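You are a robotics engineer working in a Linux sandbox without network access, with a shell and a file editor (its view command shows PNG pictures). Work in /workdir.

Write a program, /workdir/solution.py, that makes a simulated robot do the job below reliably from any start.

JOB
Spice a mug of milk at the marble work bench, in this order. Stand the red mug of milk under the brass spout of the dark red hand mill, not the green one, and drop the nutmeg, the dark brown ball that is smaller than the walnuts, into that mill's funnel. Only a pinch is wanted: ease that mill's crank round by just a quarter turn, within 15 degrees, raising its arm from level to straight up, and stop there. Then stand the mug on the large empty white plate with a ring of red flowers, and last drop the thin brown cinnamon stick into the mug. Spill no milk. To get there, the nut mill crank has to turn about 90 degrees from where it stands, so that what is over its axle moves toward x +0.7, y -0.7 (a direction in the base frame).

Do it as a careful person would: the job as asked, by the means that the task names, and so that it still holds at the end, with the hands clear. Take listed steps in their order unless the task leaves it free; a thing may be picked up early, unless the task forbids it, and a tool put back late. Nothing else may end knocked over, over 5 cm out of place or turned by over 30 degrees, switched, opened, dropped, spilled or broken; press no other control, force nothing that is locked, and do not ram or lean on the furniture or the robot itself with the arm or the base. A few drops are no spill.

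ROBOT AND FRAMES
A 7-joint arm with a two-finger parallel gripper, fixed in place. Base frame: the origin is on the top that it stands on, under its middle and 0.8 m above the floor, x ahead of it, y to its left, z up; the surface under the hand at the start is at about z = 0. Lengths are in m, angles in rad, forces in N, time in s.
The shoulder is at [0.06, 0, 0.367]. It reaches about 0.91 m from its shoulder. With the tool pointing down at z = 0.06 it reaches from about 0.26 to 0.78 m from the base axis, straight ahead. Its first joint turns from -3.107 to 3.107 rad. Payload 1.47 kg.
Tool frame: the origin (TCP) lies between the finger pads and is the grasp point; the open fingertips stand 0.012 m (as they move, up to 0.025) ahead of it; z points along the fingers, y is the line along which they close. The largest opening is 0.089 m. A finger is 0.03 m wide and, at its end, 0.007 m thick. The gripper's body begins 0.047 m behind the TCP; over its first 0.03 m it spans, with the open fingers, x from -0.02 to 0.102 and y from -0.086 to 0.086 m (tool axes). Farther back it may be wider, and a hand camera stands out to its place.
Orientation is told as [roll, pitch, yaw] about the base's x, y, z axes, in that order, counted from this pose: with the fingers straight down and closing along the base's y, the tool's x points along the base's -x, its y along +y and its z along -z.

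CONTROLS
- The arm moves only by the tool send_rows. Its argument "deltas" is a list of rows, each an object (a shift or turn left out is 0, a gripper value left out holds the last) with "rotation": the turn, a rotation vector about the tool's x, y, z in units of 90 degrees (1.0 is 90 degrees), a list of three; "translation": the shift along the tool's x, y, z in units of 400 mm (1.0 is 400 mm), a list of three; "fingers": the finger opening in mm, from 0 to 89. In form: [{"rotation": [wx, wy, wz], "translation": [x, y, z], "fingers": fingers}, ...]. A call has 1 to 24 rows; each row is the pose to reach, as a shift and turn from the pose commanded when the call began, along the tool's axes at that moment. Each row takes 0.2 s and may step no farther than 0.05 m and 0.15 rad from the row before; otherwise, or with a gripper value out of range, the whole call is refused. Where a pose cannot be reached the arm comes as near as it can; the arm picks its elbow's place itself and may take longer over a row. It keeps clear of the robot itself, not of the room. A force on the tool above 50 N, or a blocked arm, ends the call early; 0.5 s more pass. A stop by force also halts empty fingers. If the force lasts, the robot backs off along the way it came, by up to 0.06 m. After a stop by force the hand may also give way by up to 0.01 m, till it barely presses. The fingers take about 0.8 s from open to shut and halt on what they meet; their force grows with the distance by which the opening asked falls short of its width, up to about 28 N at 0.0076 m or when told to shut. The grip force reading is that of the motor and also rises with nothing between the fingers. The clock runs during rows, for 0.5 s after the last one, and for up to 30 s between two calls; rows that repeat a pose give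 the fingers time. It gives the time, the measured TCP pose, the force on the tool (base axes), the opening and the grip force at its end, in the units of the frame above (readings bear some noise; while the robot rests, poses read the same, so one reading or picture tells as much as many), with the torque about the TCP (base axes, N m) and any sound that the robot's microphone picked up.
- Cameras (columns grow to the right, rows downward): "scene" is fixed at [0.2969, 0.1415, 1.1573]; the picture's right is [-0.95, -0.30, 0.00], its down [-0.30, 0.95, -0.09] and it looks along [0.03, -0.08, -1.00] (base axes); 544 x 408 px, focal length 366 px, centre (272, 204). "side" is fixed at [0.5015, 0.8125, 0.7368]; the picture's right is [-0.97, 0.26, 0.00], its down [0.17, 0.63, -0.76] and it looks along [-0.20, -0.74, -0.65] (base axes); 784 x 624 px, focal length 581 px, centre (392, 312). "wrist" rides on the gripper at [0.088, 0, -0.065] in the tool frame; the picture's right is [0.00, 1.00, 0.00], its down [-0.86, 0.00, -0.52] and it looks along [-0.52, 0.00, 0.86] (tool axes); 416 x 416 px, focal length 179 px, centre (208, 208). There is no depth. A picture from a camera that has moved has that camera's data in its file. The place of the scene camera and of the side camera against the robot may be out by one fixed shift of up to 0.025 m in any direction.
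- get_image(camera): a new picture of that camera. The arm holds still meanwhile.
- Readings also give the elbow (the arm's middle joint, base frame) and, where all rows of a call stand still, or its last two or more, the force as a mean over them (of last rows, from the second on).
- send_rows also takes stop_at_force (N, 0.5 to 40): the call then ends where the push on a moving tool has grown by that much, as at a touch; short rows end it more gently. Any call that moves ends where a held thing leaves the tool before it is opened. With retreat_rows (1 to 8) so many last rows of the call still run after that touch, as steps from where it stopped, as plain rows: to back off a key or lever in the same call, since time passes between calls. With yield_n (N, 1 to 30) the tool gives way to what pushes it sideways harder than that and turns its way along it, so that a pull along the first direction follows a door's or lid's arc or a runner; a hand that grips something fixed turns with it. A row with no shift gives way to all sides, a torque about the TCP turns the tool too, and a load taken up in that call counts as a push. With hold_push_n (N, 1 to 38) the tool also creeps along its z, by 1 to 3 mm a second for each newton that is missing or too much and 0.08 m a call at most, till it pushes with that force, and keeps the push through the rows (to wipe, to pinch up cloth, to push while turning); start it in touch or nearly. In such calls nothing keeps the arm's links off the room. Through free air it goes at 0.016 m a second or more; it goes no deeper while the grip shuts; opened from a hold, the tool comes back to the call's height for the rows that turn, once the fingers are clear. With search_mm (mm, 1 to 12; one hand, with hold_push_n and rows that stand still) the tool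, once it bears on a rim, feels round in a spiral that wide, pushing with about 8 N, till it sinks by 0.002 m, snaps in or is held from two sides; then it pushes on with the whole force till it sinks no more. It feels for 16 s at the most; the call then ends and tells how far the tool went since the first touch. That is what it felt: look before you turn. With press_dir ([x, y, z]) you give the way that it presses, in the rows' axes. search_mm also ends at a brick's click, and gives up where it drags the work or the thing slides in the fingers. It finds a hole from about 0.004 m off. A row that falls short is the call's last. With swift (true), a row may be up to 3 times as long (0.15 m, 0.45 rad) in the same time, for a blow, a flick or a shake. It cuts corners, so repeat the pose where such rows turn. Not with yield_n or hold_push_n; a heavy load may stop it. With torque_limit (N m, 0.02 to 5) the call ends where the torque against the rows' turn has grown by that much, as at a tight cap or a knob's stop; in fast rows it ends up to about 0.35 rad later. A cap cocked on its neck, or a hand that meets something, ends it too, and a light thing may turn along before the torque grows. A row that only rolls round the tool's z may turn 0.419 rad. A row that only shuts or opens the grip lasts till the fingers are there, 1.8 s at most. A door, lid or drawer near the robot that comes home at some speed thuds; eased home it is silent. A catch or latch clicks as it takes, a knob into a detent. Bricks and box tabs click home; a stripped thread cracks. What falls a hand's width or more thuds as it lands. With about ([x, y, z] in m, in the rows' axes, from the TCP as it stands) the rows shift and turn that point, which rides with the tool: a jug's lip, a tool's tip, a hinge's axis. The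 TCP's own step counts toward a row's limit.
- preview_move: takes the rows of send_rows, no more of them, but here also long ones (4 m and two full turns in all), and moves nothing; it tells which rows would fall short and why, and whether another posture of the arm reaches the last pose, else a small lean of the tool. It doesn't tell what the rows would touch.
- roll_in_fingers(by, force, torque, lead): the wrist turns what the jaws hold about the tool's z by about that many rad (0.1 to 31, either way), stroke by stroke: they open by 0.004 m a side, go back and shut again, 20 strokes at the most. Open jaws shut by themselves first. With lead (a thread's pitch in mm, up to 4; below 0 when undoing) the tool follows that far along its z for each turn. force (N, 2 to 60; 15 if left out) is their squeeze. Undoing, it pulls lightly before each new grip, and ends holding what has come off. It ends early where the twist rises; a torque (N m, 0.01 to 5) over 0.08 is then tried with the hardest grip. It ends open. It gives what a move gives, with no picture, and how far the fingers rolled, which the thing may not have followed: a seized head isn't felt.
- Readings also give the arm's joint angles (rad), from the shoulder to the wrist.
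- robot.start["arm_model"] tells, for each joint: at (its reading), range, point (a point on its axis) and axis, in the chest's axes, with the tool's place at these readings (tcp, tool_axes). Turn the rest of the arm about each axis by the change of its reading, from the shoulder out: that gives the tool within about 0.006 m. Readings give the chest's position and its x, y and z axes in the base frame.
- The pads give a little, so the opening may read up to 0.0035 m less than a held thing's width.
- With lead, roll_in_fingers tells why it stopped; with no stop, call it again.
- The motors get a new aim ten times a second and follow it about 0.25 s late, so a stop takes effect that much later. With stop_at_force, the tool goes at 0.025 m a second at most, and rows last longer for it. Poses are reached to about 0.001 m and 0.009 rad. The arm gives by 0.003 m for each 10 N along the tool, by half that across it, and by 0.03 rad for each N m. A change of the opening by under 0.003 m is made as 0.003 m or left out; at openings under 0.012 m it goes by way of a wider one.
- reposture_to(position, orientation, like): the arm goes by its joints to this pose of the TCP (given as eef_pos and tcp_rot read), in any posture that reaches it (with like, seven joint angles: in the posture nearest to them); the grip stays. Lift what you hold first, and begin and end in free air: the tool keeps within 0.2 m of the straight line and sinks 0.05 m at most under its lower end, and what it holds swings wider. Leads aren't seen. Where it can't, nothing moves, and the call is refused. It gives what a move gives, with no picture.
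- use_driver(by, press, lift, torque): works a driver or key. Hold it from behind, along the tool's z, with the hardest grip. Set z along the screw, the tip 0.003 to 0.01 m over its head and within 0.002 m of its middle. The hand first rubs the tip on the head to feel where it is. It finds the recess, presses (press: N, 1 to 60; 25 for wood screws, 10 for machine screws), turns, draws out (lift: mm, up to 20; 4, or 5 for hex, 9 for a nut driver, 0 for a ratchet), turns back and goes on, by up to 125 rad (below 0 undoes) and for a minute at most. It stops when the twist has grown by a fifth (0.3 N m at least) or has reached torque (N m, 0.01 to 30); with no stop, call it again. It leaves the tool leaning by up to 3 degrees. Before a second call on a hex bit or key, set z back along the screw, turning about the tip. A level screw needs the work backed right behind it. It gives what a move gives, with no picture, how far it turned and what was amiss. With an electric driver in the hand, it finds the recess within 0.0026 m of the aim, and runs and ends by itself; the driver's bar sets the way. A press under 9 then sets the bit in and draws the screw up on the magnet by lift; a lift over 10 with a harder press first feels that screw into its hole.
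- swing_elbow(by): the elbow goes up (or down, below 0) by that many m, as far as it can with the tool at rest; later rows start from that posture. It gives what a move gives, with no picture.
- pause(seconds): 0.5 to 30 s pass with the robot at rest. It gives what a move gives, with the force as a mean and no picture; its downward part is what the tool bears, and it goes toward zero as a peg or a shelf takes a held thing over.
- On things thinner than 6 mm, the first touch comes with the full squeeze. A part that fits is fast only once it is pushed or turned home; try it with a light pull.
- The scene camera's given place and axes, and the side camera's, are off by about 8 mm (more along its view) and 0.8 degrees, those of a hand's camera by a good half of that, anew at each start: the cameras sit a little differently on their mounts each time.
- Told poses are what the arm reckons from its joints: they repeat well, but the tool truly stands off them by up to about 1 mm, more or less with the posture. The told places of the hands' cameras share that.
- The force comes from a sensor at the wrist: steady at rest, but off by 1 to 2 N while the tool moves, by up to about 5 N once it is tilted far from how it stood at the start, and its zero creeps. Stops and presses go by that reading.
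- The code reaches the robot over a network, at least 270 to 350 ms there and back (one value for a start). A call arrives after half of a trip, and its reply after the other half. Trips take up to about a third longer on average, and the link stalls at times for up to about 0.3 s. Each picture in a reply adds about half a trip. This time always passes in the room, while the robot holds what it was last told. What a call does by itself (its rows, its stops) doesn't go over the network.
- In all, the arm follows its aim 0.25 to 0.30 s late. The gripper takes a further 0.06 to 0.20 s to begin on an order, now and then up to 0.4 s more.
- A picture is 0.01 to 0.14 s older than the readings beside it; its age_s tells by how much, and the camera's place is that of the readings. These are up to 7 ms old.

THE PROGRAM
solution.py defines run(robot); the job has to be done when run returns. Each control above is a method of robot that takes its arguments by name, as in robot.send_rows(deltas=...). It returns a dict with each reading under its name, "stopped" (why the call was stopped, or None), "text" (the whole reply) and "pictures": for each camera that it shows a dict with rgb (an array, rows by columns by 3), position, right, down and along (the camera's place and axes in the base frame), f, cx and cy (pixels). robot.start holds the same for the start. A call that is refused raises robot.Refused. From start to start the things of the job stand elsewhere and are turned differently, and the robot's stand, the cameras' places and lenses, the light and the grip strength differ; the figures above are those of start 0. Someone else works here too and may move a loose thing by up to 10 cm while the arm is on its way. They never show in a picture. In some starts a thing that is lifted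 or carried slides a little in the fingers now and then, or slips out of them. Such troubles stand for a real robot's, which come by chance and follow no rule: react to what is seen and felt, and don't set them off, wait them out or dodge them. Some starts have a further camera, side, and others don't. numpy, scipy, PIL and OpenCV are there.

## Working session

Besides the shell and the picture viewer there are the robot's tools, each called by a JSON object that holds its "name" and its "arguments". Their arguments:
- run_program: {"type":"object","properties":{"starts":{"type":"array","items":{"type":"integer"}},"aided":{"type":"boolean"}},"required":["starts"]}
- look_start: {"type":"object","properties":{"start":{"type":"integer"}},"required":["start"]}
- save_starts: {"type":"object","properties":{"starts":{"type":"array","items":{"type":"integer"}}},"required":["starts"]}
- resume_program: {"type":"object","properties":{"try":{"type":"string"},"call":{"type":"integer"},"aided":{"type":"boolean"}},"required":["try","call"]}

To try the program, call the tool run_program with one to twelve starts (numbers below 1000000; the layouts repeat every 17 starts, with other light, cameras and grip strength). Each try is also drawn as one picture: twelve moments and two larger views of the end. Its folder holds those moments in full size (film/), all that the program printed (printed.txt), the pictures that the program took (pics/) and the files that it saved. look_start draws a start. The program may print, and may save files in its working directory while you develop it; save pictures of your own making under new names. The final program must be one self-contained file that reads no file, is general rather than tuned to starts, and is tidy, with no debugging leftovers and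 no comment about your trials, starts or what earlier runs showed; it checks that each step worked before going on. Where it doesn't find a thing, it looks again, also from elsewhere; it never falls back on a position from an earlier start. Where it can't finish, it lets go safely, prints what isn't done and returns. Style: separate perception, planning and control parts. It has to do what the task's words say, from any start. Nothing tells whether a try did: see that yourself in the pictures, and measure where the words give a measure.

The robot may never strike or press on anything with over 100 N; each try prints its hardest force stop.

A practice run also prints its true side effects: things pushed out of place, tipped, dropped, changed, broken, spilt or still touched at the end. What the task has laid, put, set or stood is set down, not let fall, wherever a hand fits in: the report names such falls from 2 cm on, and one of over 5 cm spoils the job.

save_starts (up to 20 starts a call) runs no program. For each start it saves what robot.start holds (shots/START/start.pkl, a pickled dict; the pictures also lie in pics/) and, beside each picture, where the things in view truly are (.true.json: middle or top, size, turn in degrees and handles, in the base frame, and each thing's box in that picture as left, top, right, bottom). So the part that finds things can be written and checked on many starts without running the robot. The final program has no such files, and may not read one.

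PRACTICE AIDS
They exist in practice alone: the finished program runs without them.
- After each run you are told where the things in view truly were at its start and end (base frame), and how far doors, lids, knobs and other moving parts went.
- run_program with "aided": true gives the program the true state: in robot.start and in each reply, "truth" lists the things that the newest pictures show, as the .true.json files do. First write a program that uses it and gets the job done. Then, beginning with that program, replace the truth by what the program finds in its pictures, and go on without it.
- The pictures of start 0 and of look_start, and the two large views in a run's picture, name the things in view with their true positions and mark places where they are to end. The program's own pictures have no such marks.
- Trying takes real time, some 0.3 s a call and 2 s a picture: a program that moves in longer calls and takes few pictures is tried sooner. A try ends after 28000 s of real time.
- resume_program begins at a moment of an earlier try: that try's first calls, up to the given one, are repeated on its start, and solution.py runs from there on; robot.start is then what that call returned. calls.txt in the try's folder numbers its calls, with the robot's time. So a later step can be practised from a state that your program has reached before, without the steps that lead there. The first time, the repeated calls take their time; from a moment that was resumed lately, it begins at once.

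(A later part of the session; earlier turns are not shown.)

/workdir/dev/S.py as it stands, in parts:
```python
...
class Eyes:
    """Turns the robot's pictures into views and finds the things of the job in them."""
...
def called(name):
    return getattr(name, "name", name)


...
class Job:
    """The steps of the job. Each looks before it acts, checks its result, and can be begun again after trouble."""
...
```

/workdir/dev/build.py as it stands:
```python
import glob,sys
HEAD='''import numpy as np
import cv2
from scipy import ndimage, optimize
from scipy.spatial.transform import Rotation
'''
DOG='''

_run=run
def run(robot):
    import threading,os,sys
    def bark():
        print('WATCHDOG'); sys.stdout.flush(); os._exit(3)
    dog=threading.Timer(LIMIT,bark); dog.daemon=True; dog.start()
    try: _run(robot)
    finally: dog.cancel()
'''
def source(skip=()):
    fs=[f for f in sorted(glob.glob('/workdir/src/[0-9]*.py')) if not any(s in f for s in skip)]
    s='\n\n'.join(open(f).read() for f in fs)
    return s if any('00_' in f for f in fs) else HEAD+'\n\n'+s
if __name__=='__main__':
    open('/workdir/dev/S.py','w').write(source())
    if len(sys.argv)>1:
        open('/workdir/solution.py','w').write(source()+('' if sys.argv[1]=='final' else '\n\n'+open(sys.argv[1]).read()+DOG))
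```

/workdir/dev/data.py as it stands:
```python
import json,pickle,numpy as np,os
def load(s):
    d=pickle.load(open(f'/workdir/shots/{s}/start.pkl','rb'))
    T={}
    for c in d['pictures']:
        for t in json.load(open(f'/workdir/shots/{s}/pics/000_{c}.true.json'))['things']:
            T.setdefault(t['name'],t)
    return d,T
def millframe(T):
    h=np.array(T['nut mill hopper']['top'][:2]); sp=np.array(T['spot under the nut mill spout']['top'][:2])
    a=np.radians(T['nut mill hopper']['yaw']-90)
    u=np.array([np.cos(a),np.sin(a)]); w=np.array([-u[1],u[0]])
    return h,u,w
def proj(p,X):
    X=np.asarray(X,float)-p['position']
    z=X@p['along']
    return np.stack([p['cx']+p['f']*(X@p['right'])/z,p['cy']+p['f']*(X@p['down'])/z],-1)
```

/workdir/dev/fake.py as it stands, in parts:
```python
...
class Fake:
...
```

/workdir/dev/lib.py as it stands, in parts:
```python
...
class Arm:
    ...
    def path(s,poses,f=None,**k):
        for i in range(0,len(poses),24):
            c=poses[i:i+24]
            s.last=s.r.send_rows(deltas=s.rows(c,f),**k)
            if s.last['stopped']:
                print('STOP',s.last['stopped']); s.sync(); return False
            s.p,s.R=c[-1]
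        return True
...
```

```bash
cd /workdir; cat > dev/log.py <<'E'
import pickle,time,sys
LIMIT=2400
_job_run=run
def run(robot):
    L={'pics':[],'calls':[],'plans':[]}; t0=time.time()
    class Spy:
        start=robot.start; Refused=robot.Refused
        def __getattr__(s,name):
            def f(**k):
                where=[fr.f_code.co_name for fr,_ in __import__('traceback').walk_stack(None)][:9]
                try: r=getattr(robot,name)(**k)
                except robot.Refused as e:
                    L['calls'].append(dict(name=name,args=k,refused=str(e),where=where)); raise
                L['calls'].append(dict(name=name,args=k,where=where,wall=time.time()-t0,reply={a:b for a,b in r.items() if a!='pictures'}))
                return r
            return f
    view=Eyes.view; init=Job.__init__
    def spy_view(s,picture,q,opening,load):
        L['pics'].append(dict(picture=picture,q=q,width=opening,load=load,call=len(L['calls'])-1,things={called(k):tuple(v) for k,v in L['job'].world.things.items()})); return view(s,picture,q,opening,load)
    def spy_init(s,r): init(s,r); L['job']=s
    Eyes.view=spy_view; Job.__init__=spy_init
    try: _job_run(Spy())
    finally:
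        job=L.pop('job'); L.update(start=dict(robot.start),error=job.eyes.error,mill=job.world.mill and (job.world.mill.origin,job.world.mill.yaw),relief=job.world.relief,things={called(k):tuple(v) for k,v in job.world.things.items()})
        pickle.dump(L,open('log.pkl','wb')); print('wall',round(time.time()-t0),'calls',len(L['calls']),'pics',len(L['pics']))
E
python3 dev/build.py dev/log.py; mkdir -p /tmp/t; cd /tmp/t; cat > /tmp/e.py <<'E'
import sys; sys.path[:0]=['/workdir/dev','/workdir']
from fake import Fake
import solution
solution.run(Fake(1))
E
timeout 400 python3 /tmp/e.py
```

```text
Trouble: the red mill's outline does not fit the pictures.
Trouble: the red mill's outline does not fit the pictures.
Trouble: the red mill's outline does not fit the pictures.
Trouble: the red mill's outline does not fit the pictures.
Trouble in drawing back: the arm did not get through (None).
Trouble: the red mill's outline does not fit the pictures.
Not done: find the things; stand the mug under the spout; drop the nutmeg into the funnel; turn the crank by a quarter turn; stand the mug on the plate; drop the cinnamon stick into the mug.
wall 53 calls 89 pics 40
```

{"name": "run_program", "arguments": {"starts": [1,3,5,6,7,8,12,16], "aided": true}}

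```text
start 1: the program ran to its end; ended at 142 s after 66 calls; force stops 0; side effects: nutmeg broken; picture: runs/006_start1/film.png
truly, at the start (base frame, m): enamel mug middle [0.411, 0.142, 0.038], turned -153.0 degrees; spot under the nut mill spout top [0.576, -0.152, 0.0], turned -135.0 degrees; nutmeg middle [0.385, -0.028, 0.009], turned 130.0 degrees; nut mill hopper top [0.651, -0.226, 0.23], turned -135.0 degrees; nut mill crank middle [0.527, -0.261, 0.19], turned to -0.0 degrees (shut 0.0, open 360.0); dessert plate middle [0.346, 0.35, 0.011], turned 74.0 degrees; cinnamon stick middle [0.418, 0.023, 0.005], turned -114.0 degrees
truly, at the end (base frame, m): enamel mug middle [0.575, -0.167, 0.038], turned -92.0 degrees; spot under the nut mill spout top [0.576, -0.152, 0.0], turned -135.0 degrees; nutmeg middle [9.127, -26.865, -100.796], turned 32.0 degrees; nut mill hopper top [0.651, -0.226, 0.23], turned -135.0 degrees; nut mill crank middle [0.571, -0.305, 0.253], turned to 89.5 degrees (shut 0.0, open 360.0); dessert plate middle [0.346, 0.35, 0.011], turned 74.0 degrees; cinnamon stick middle [0.418, 0.023, 0.005], turned -114.0 degrees; coffee bean tin middle [0.375, -0.163, 0.043], turned -135.0 degrees; nutcracker lever middle [0.757, -0.092, 0.235], turned to -75.0 degrees (shut -75.0, open 11.0); walnut middle [0.723, 0.101, 0.025], turned -104.0 degrees; nut bowl middle [0.739, 0.117, 0.021], turned -135.0 degrees; walnut middle [0.733, 0.138, 0.025], turned -50.0 degrees; soup spoon middle [0.233, -0.106, 0.003], turned -45.0 degrees; walnut middle [0.761, 0.111, 0.025], turned -11.0 degrees; grounds cup middle [0.378, -0.35, 0.018], turned -135.0 degrees; bench cloth middle [0.577, 0.228, 0.001], its own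 corners [[0.574, 0.34, 0.001], [0.467, 0.22, 0.001], [0.47, 0.214, 0.002], [0.574, 0.337, 0.003]], 56% lying open
truly, parts that move: nut mill crank turns from 0 (shut) to 360 (open) degrees: -0 at the start, -0.1 to 89.5 on the way, 89.5 at the end; nutcracker lever turns from -75 (shut) to 11 (open) degrees: -75 at the start, -75 to -75 on the way, -75 at the end; coffee mill crank turns from 0 (shut) to 360 (open) degrees: 90 at the start, 90 to 90 on the way, 90 at the end; coffee machine start button slides from 0 (shut) to 2 (open) mm: -0 at the start, -0 to -0 on the way, -0 at the end
Trouble: the mug's handle is not to be seen.
Trouble: the mug's handle is not to be seen.
Trouble: the mug's handle is not to be seen.
Trouble: the mug's handle is not to be seen.
Trouble: the mug's handle is not to be seen.
Not done: stand the mug on the plate; drop the cinnamon stick into the mug.
wall 539 calls 66 pics 19

start 3: the program ran to its end; ended at 95 s after 45 calls; force stops 0; side effects: none; picture: runs/006_start3/film.png
truly, at the start (base frame, m): enamel mug middle [0.439, 0.144, 0.038], turned -129.0 degrees; spot under the nut mill spout top [0.576, -0.152, 0.0], turned -135.0 degrees; nutmeg middle [0.541, 0.114, 0.009], turned 7.0 degrees; nut mill hopper top [0.651, -0.226, 0.23], turned -135.0 degrees; nut mill crank middle [0.527, -0.261, 0.19], turned to -0.0 degrees (shut 0.0, open 360.0); dessert plate middle [0.375, 0.339, 0.011], turned 149.0 degrees; cinnamon stick middle [0.196, 0.077, 0.005], turned -110.0 degrees
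truly, at the end (base frame, m): enamel mug middle [0.57, -0.153, 0.038], turned -82.0 degrees; spot under the nut mill spout top [0.576, -0.152, 0.0], turned -135.0 degrees; nutmeg middle [0.541, 0.114, 0.009], turned 7.0 degrees; nut mill hopper top [0.651, -0.226, 0.23], turned -135.0 degrees; nut mill crank middle [0.527, -0.261, 0.19], turned to -0.0 degrees (shut 0.0, open 360.0); dessert plate middle [0.375, 0.339, 0.011], turned 149.0 degrees; cinnamon stick middle [0.196, 0.077, 0.005], turned -110.0 degrees; nutcracker lever middle [0.757, -0.092, 0.235], turned to -75.0 degrees (shut -75.0, open 11.0); coffee bean tin middle [0.375, -0.163, 0.043], turned -135.0 degrees; walnut middle [0.723, 0.101, 0.025], turned -104.0 degrees; nut bowl middle [0.739, 0.117, 0.021], turned -135.0 degrees; walnut middle [0.733, 0.139, 0.025], turned -50.0 degrees; walnut middle [0.761, 0.111, 0.025], turned -11.0 degrees; bench cloth middle [0.577, 0.228, 0.001], its own corners [[0.574, 0.341, 0.001], [0.467, 0.22, 0.001], [0.47, 0.214, 0.002], [0.574, 0.337, 0.003]], 56% lying open; soup spoon middle [0.233, -0.106, 0.003], turned -45.0 degrees; grounds cup middle [0.378, -0.35, 0.018], turned -135.0 degrees
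truly, parts that move: nut mill crank turns from 0 (shut) to 360 (open) degrees: -0 at the start, -0 to -0 on the way, -0 at the end; nutcracker lever turns from -75 (shut) to 11 (open) degrees: -75 at the start, -75 to -75 on the way, -75 at the end; coffee mill crank turns from 0 (shut) to 360 (open) degrees: 90 at the start, 90 to 90 on the way, 90 at the end; coffee machine start button slides from 0 (shut) to 2 (open) mm: -0 at the start, -0 to -0 on the way, -0 at the end
Trouble: the mug does not stand under the spout.
Trouble: the mug's handle is not to be seen.
Trouble: the mug's handle is not to be seen.
Trouble: the mug's handle is not to be seen.
Trouble: the mug's handle is not to be seen.
Not done: stand the mug under the spout; drop the nutmeg into the funnel; turn the crank by a quarter turn; stand the mug on the plate; drop the cinnamon stick into the mug.
wall 256 calls 45 pics 14

start 5: the program ran to its end; ended at 234 s after 107 calls; force stops 0; side effects: cinnamon stick is still touched; cinnamon stick does not stay where it was left; picture: runs/006_start5/film.png
truly, at the start (base frame, m): enamel mug middle [0.317, -0.027, 0.038], turned 82.0 degrees; spot under the nut mill spout top [0.576, -0.152, 0.0], turned -135.0 degrees; nutmeg middle [0.356, 0.176, 0.009], turned 112.0 degrees; nut mill hopper top [0.651, -0.226, 0.23], turned -135.0 degrees; nut mill crank middle [0.527, -0.261, 0.19], turned to -0.0 degrees (shut 0.0, open 360.0); dessert plate middle [0.473, 0.489, 0.011], turned -58.0 degrees; cinnamon stick middle [0.201, 0.224, 0.005], turned 166.0 degrees
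truly, at the end (base frame, m): enamel mug middle [0.456, 0.486, 0.044], turned -157.0 degrees; spot under the nut mill spout top [0.576, -0.152, 0.0], turned -135.0 degrees; nutmeg middle [9.125, -26.876, -100.796], turned 178.0 degrees; nut mill hopper top [0.651, -0.226, 0.23], turned -135.0 degrees; nut mill crank middle [0.571, -0.304, 0.253], turned to 88.8 degrees (shut 0.0, open 360.0); dessert plate middle [0.473, 0.489, 0.011], turned -58.0 degrees; cinnamon stick middle [0.427, 0.408, 0.152], turned -152.0 degrees; bench cloth middle [0.577, 0.228, 0.001], its own corners [[0.574, 0.341, 0.001], [0.467, 0.22, 0.001], [0.47, 0.214, 0.002], [0.574, 0.337, 0.003]], 56% lying open; rock salt lump middle [0.682, 0.329, 0.012], turned -135.0 degrees; rock salt lump middle [0.689, 0.354, 0.012], turned 105.0 degrees; salt saucer middle [0.693, 0.34, 0.008], turned -136.0 degrees; rock salt lump middle [0.707, 0.336, 0.012], turned -15.0 degrees; garlic clove middle [0.255, 0.099, 0.011], turned -135.0 degrees; walnut middle [0.733, 0.139, 0.025], turned -50.0 degrees; brass mortar middle [0.806, 0.255, 0.039], turned -135.0 degrees
truly, parts that move: nut mill crank turns from 0 (shut) to 360 (open) degrees: -0 at the start, -0 to 88.8 on the way, 88.8 at the end; nutcracker lever turns from -75 (shut) to 11 (open) degrees: -75 at the start, -75 to -75 on the way, -75 at the end; coffee mill crank turns from 0 (shut) to 360 (open) degrees: 90 at the start, 90 to 90 on the way, 90 at the end; coffee machine start button slides from 0 (shut) to 2 (open) mm: -0 at the start, -0 to -0 on the way, -0 at the end
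Trouble: the fingers did not close on the cinnamon stick.
Trouble: the robot refused a move (it found no way there; nothing moved).
Trouble: no free way to take the cinnamon stick.
Trouble: no free way to take the cinnamon stick.
Trouble: no free way to take the cinnamon stick.
Not done: drop the cinnamon stick into the mug.
wall 912 calls 107 pics 29

start 6: the program ran to its end; ended at 119 s after 55 calls; force stops 0; side effects: nutmeg broken; nutmeg is still touched; picture: runs/006_start6/film.png
truly, at the start (base frame, m): enamel mug middle [0.401, -0.092, 0.038], turned -124.0 degrees; spot under the nut mill spout top [0.576, 0.082, 0.0], turned -45.0 degrees; nutmeg middle [0.421, -0.381, 0.009], turned 119.0 degrees; nut mill hopper top [0.65, 0.156, 0.23], turned -45.0 degrees; nut mill crank middle [0.685, 0.033, 0.19], turned to -0.0 degrees (shut 0.0, open 360.0); dessert plate middle [0.165, -0.175, 0.011], turned 51.0 degrees; cinnamon stick middle [0.31, -0.329, 0.005], turned -117.0 degrees
truly, at the end (base frame, m): enamel mug middle [0.561, 0.083, 0.038], turned 178.0 degrees; spot under the nut mill spout top [0.576, 0.082, 0.0], turned -45.0 degrees; nutmeg middle [-0.261, -0.128, 0.17], turned 115.0 degrees; nut mill hopper top [0.65, 0.156, 0.23], turned -45.0 degrees; nut mill crank middle [0.685, 0.033, 0.19], turned to -0.0 degrees (shut 0.0, open 360.0); dessert plate middle [0.165, -0.175, 0.011], turned 51.0 degrees; cinnamon stick middle [0.31, -0.329, 0.005], turned -117.0 degrees
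truly, parts that move: nut mill crank turns from 0 (shut) to 360 (open) degrees: -0 at the start, -0 to -0 on the way, -0 at the end; nutcracker lever turns from -75 (shut) to 11 (open) degrees: -75 at the start, -75 to -75 on the way, -75 at the end; coffee mill crank turns from 0 (shut) to 360 (open) degrees: 90 at the start, 90 to 90 on the way, 90 at the end
Trouble: the robot refused a move (it found no way there; nothing moved).
Trouble: the robot refused a move (it found no way there; nothing moved).
Trouble: the robot refused a move (it found no way there; nothing moved).
Trouble: the robot refused a move (it found no way there; nothing moved).
Trouble: the robot refused a move (it found no way there; nothing moved).
Not done: drop the nutmeg into the funnel; turn the crank by a quarter turn; stand the mug on the plate; drop the cinnamon stick into the mug.
wall 396 calls 55 pics 18

start 7: the program ran to its end; ended at 96 s after 46 calls; force stops 0; side effects: nutmeg is still touched; picture: runs/006_start7/film.png
truly, at the start (base frame, m): enamel mug middle [0.432, 0.078, 0.038], turned 140.0 degrees; spot under the nut mill spout top [0.576, -0.152, 0.0], turned -135.0 degrees; nutmeg middle [0.261, -0.043, 0.009], turned -73.0 degrees; nut mill hopper top [0.651, -0.226, 0.23], turned -135.0 degrees; nut mill crank middle [0.527, -0.261, 0.19], turned to -0.0 degrees (shut 0.0, open 360.0); dessert plate middle [0.308, 0.252, 0.011], turned -142.0 degrees; cinnamon stick middle [0.29, 0.03, 0.005], turned -111.0 degrees
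truly, at the end (base frame, m): enamel mug middle [0.563, -0.144, 0.038], turned 155.0 degrees; spot under the nut mill spout top [0.576, -0.152, 0.0], turned -135.0 degrees; nutmeg middle [0.37, 0.295, 0.161], turned -93.0 degrees; nut mill hopper top [0.651, -0.226, 0.23], turned -135.0 degrees; nut mill crank middle [0.527, -0.261, 0.19], turned to -0.0 degrees (shut 0.0, open 360.0); dessert plate middle [0.308, 0.252, 0.011], turned -142.0 degrees; cinnamon stick middle [0.29, 0.03, 0.005], turned -111.0 degrees; garlic clove middle [0.255, 0.099, 0.011], turned -135.0 degrees; bench cloth middle [0.577, 0.228, 0.001], its own corners [[0.574, 0.341, 0.001], [0.467, 0.22, 0.001], [0.47, 0.214, 0.002], [0.574, 0.337, 0.003]], 56% lying open; rock salt lump middle [0.682, 0.329, 0.012], turned -135.0 degrees; rock salt lump middle [0.689, 0.354, 0.012], turned 105.0 degrees; salt saucer middle [0.693, 0.34, 0.008], turned -136.0 degrees; rock salt lump middle [0.707, 0.336, 0.012], turned -15.0 degrees; walnut middle [0.733, 0.139, 0.025], turned -50.0 degrees; walnut middle [0.723, 0.101, 0.025], turned -104.0 degrees; nut bowl middle [0.739, 0.117, 0.021], turned -135.0 degrees
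truly, parts that move: nut mill crank turns from 0 (shut) to 360 (open) degrees: -0 at the start, -0 to -0 on the way, -0 at the end; nutcracker lever turns from -75 (shut) to 11 (open) degrees: -75 at the start, -75 to -75 on the way, -75 at the end; coffee mill crank turns from 0 (shut) to 360 (open) degrees: 90 at the start, 90 to 90 on the way, 90 at the end
Trouble: the robot refused a move (it found no way there; nothing moved).
Trouble: no free way to take the nutmeg.
Trouble: no free way to take the nutmeg.
Trouble: no free way to take the nutmeg.
Trouble: no free way to take the nutmeg.
Not done: drop the nutmeg into the funnel; turn the crank by a quarter turn; stand the mug on the plate; drop the cinnamon stick into the mug.
wall 286 calls 46 pics 13

start 8: the program ran to its end; ended at 109 s after 42 calls; force stops 0; side effects: nutmeg is still touched; picture: runs/006_start8/film.png
truly, at the start (base frame, m): enamel mug middle [0.484, 0.083, 0.038], turned -90.0 degrees; spot under the nut mill spout top [0.576, -0.152, 0.0], turned -135.0 degrees; nutmeg middle [0.319, 0.258, 0.009], turned 111.0 degrees; nut mill hopper top [0.651, -0.226, 0.23], turned -135.0 degrees; nut mill crank middle [0.527, -0.261, 0.19], turned to -0.0 degrees (shut 0.0, open 360.0); dessert plate middle [0.443, 0.424, 0.011], turned 101.0 degrees; cinnamon stick middle [0.277, 0.212, 0.005], turned -107.0 degrees; tea glass middle [0.668, -0.225, 0.712], turned -80.0 degrees; tea glass middle [0.733, -0.164, 0.712], turned -58.0 degrees
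truly, at the end (base frame, m): enamel mug middle [0.578, -0.167, 0.038], turned -84.0 degrees; spot under the nut mill spout top [0.576, -0.152, 0.0], turned -135.0 degrees; nutmeg middle [0.457, 0.495, 0.165], turned -58.0 degrees; nut mill hopper top [0.651, -0.226, 0.23], turned -135.0 degrees; nut mill crank middle [0.527, -0.261, 0.19], turned to -0.0 degrees (shut 0.0, open 360.0); dessert plate middle [0.443, 0.424, 0.011], turned 101.0 degrees; cinnamon stick middle [0.277, 0.212, 0.005], turned -107.0 degrees; rock salt lump middle [0.689, 0.354, 0.012], turned 105.0 degrees; rock salt lump middle [0.682, 0.329, 0.012], turned -135.0 degrees; salt saucer middle [0.693, 0.34, 0.008], turned -136.0 degrees; bench cloth middle [0.577, 0.228, 0.001], its own corners [[0.574, 0.341, 0.001], [0.467, 0.22, 0.001], [0.47, 0.214, 0.002], [0.574, 0.337, 0.003]], 56% lying open; rock salt lump middle [0.707, 0.336, 0.012], turned -15.0 degrees
truly, parts that move: nut mill crank turns from 0 (shut) to 360 (open) degrees: -0 at the start, -0 to -0 on the way, -0 at the end; coffee mill crank turns from 0 (shut) to 360 (open) degrees: 90 at the start, 90 to 90 on the way, 90 at the end; nutcracker lever turns from -75 (shut) to 11 (open) degrees: -75 at the start, -75 to -75 on the way, -75 at the end
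Trouble: the robot refused a move (it found no way there; nothing moved).
Trouble: no free way to take the nutmeg.
Trouble: no free way to take the nutmeg.
Trouble: no free way to take the nutmeg.
Trouble: no free way to take the nutmeg.
Not done: drop the nutmeg into the funnel; turn the crank by a quarter turn; stand the mug on the plate; drop the cinnamon stick into the mug.
wall 315 calls 42 pics 13

start 12: the program ran to its end; ended at 111 s after 46 calls; force stops 0; side effects: nutmeg is still touched; picture: runs/006_start12/film.png
truly, at the start (base frame, m): enamel mug middle [0.324, 0.236, 0.038], turned -46.0 degrees; spot under the nut mill spout top [0.541, -0.117, 0.0], turned -135.0 degrees; nutmeg middle [0.27, 0.078, 0.009], turned -138.0 degrees; nut mill hopper top [0.615, -0.191, 0.23], turned -135.0 degrees; nut mill crank middle [0.492, -0.226, 0.19], turned to -0.0 degrees (shut 0.0, open 360.0); dessert plate middle [0.413, 0.465, 0.011], turned 115.0 degrees; cinnamon stick middle [0.362, 0.151, 0.005], turned 38.0 degrees; tea glass middle [0.57, -0.256, 0.712], turned -58.0 degrees; tea glass middle [0.504, -0.319, 0.712], turned -114.0 degrees; nutcracker lever middle [0.722, -0.057, 0.235], turned to -75.0 degrees (shut -75.0, open 11.0); coffee mill crank middle [0.346, -0.46, 0.263], turned to 90.0 degrees (shut 0.0, open 360.0)
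truly, at the end (base frame, m): enamel mug middle [0.542, -0.131, 0.038], turned -77.0 degrees; spot under the nut mill spout top [0.541, -0.117, 0.0], turned -135.0 degrees; nutmeg middle [0.222, 0.288, 0.243], turned 7.0 degrees; nut mill hopper top [0.615, -0.191, 0.23], turned -135.0 degrees; nut mill crank middle [0.492, -0.226, 0.19], turned to -0.0 degrees (shut 0.0, open 360.0); dessert plate middle [0.413, 0.465, 0.011], turned 115.0 degrees; cinnamon stick middle [0.362, 0.151, 0.005], turned 38.0 degrees; garlic clove middle [0.219, 0.134, 0.011], turned -135.0 degrees; bench cloth middle [0.541, 0.264, 0.001], its own corners [[0.539, 0.376, 0.001], [0.432, 0.255, 0.001], [0.434, 0.25, 0.002], [0.539, 0.372, 0.003]], 56% lying open
truly, parts that move: nut mill crank turns from 0 (shut) to 360 (open) degrees: -0 at the start, -0 to -0 on the way, -0 at the end; nutcracker lever turns from -75 (shut) to 11 (open) degrees: -75 at the start, -75 to -75 on the way, -75 at the end; coffee mill crank turns from 0 (shut) to 360 (open) degrees: 90 at the start, 90 to 90 on the way, 90 at the end
Trouble: the robot refused a move (it found no way there; nothing moved).
Trouble: the robot refused a move (it found no way there; nothing moved).
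Trouble: no free way to take the nutmeg.
Trouble: no free way to take the nutmeg.
Trouble: no free way to take the nutmeg.
Not done: drop the nutmeg into the funnel; turn the crank by a quarter turn; stand the mug on the plate; drop the cinnamon stick into the mug.
wall 326 calls 46 pics 13

start 16: the program ran to its end; ended at 161 s after 69 calls; force stops 0; side effects: nutmeg broken; picture: runs/006_start16/film.png
truly, at the start (base frame, m): enamel mug middle [0.289, 0.017, 0.038], turned 167.0 degrees; spot under the nut mill spout top [0.3, -0.515, 0.0], turned 180.0 degrees; nutmeg middle [0.296, -0.097, 0.009], turned -23.0 degrees; nut mill hopper top [0.3, -0.62, 0.23], turned 180.0 degrees; nut mill crank middle [0.188, -0.558, 0.19], turned to -0.0 degrees (shut 0.0, open 360.0); dessert plate middle [0.52, -0.022, 0.011], turned 23.0 degrees; cinnamon stick middle [0.178, -0.106, 0.005], turned -53.0 degrees
truly, at the end (base frame, m): enamel mug middle [0.288, -0.523, 0.038], turned -147.0 degrees; spot under the nut mill spout top [0.3, -0.515, 0.0], turned 180.0 degrees; nutmeg middle [-12.565, -25.452, -100.799], turned -33.0 degrees; nut mill hopper top [0.3, -0.62, 0.23], turned 180.0 degrees; nut mill crank middle [0.188, -0.62, 0.253], turned to 89.7 degrees (shut 0.0, open 360.0); dessert plate middle [0.52, -0.022, 0.011], turned 23.0 degrees; cinnamon stick middle [0.178, -0.106, 0.005], turned -53.0 degrees; nutcracker lever middle [0.47, -0.601, 0.235], turned to -75.0 degrees (shut -75.0, open 11.0); coffee bean tin middle [0.15, -0.38, 0.043], turned 180.0 degrees; walnut middle [0.582, -0.44, 0.025], turned -149.0 degrees; nut bowl middle [0.605, -0.44, 0.021], turned 180.0 degrees; walnut middle [0.616, -0.46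, 0.025], turned -56.0 degrees; walnut middle [0.616, -0.421, 0.025], turned -95.0 degrees; bench cloth middle [0.569, -0.247, 0.001], its own corners [[0.647, -0.166, 0.001], [0.486, -0.175, 0.001], [0.484, -0.181, 0.002], [0.644, -0.168, 0.003]], 56% lying open; soup spoon middle [0.09, -0.24, 0.003], turned -90.0 degrees; grounds cup middle [0.02, -0.515, 0.018], turned -180.0 degrees
truly, parts that move: nut mill crank turns from 0 (shut) to 360 (open) degrees: -0 at the start, -0 to 89.7 on the way, 89.7 at the end; nutcracker lever turns from -75 (shut) to 11 (open) degrees: -75 at the start, -75 to -75 on the way, -75 at the end; coffee mill crank turns from 0 (shut) to 360 (open) degrees: 90 at the start, 90 to 90 on the way, 90 at the end; coffee machine start button slides from 0 (shut) to 2 (open) mm: -0 at the start, -0 to -0 on the way, -0 at the end
Trouble: the mug's handle is not to be seen.
Trouble: the mug's handle is not to be seen.
Trouble: the mug's handle is not to be seen.
Trouble: the mug's handle is not to be seen.
Trouble: the mug's handle is not to be seen.
Not done: stand the mug on the plate; drop the cinnamon stick into the mug.
wall 577 calls 69 pics 19
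```

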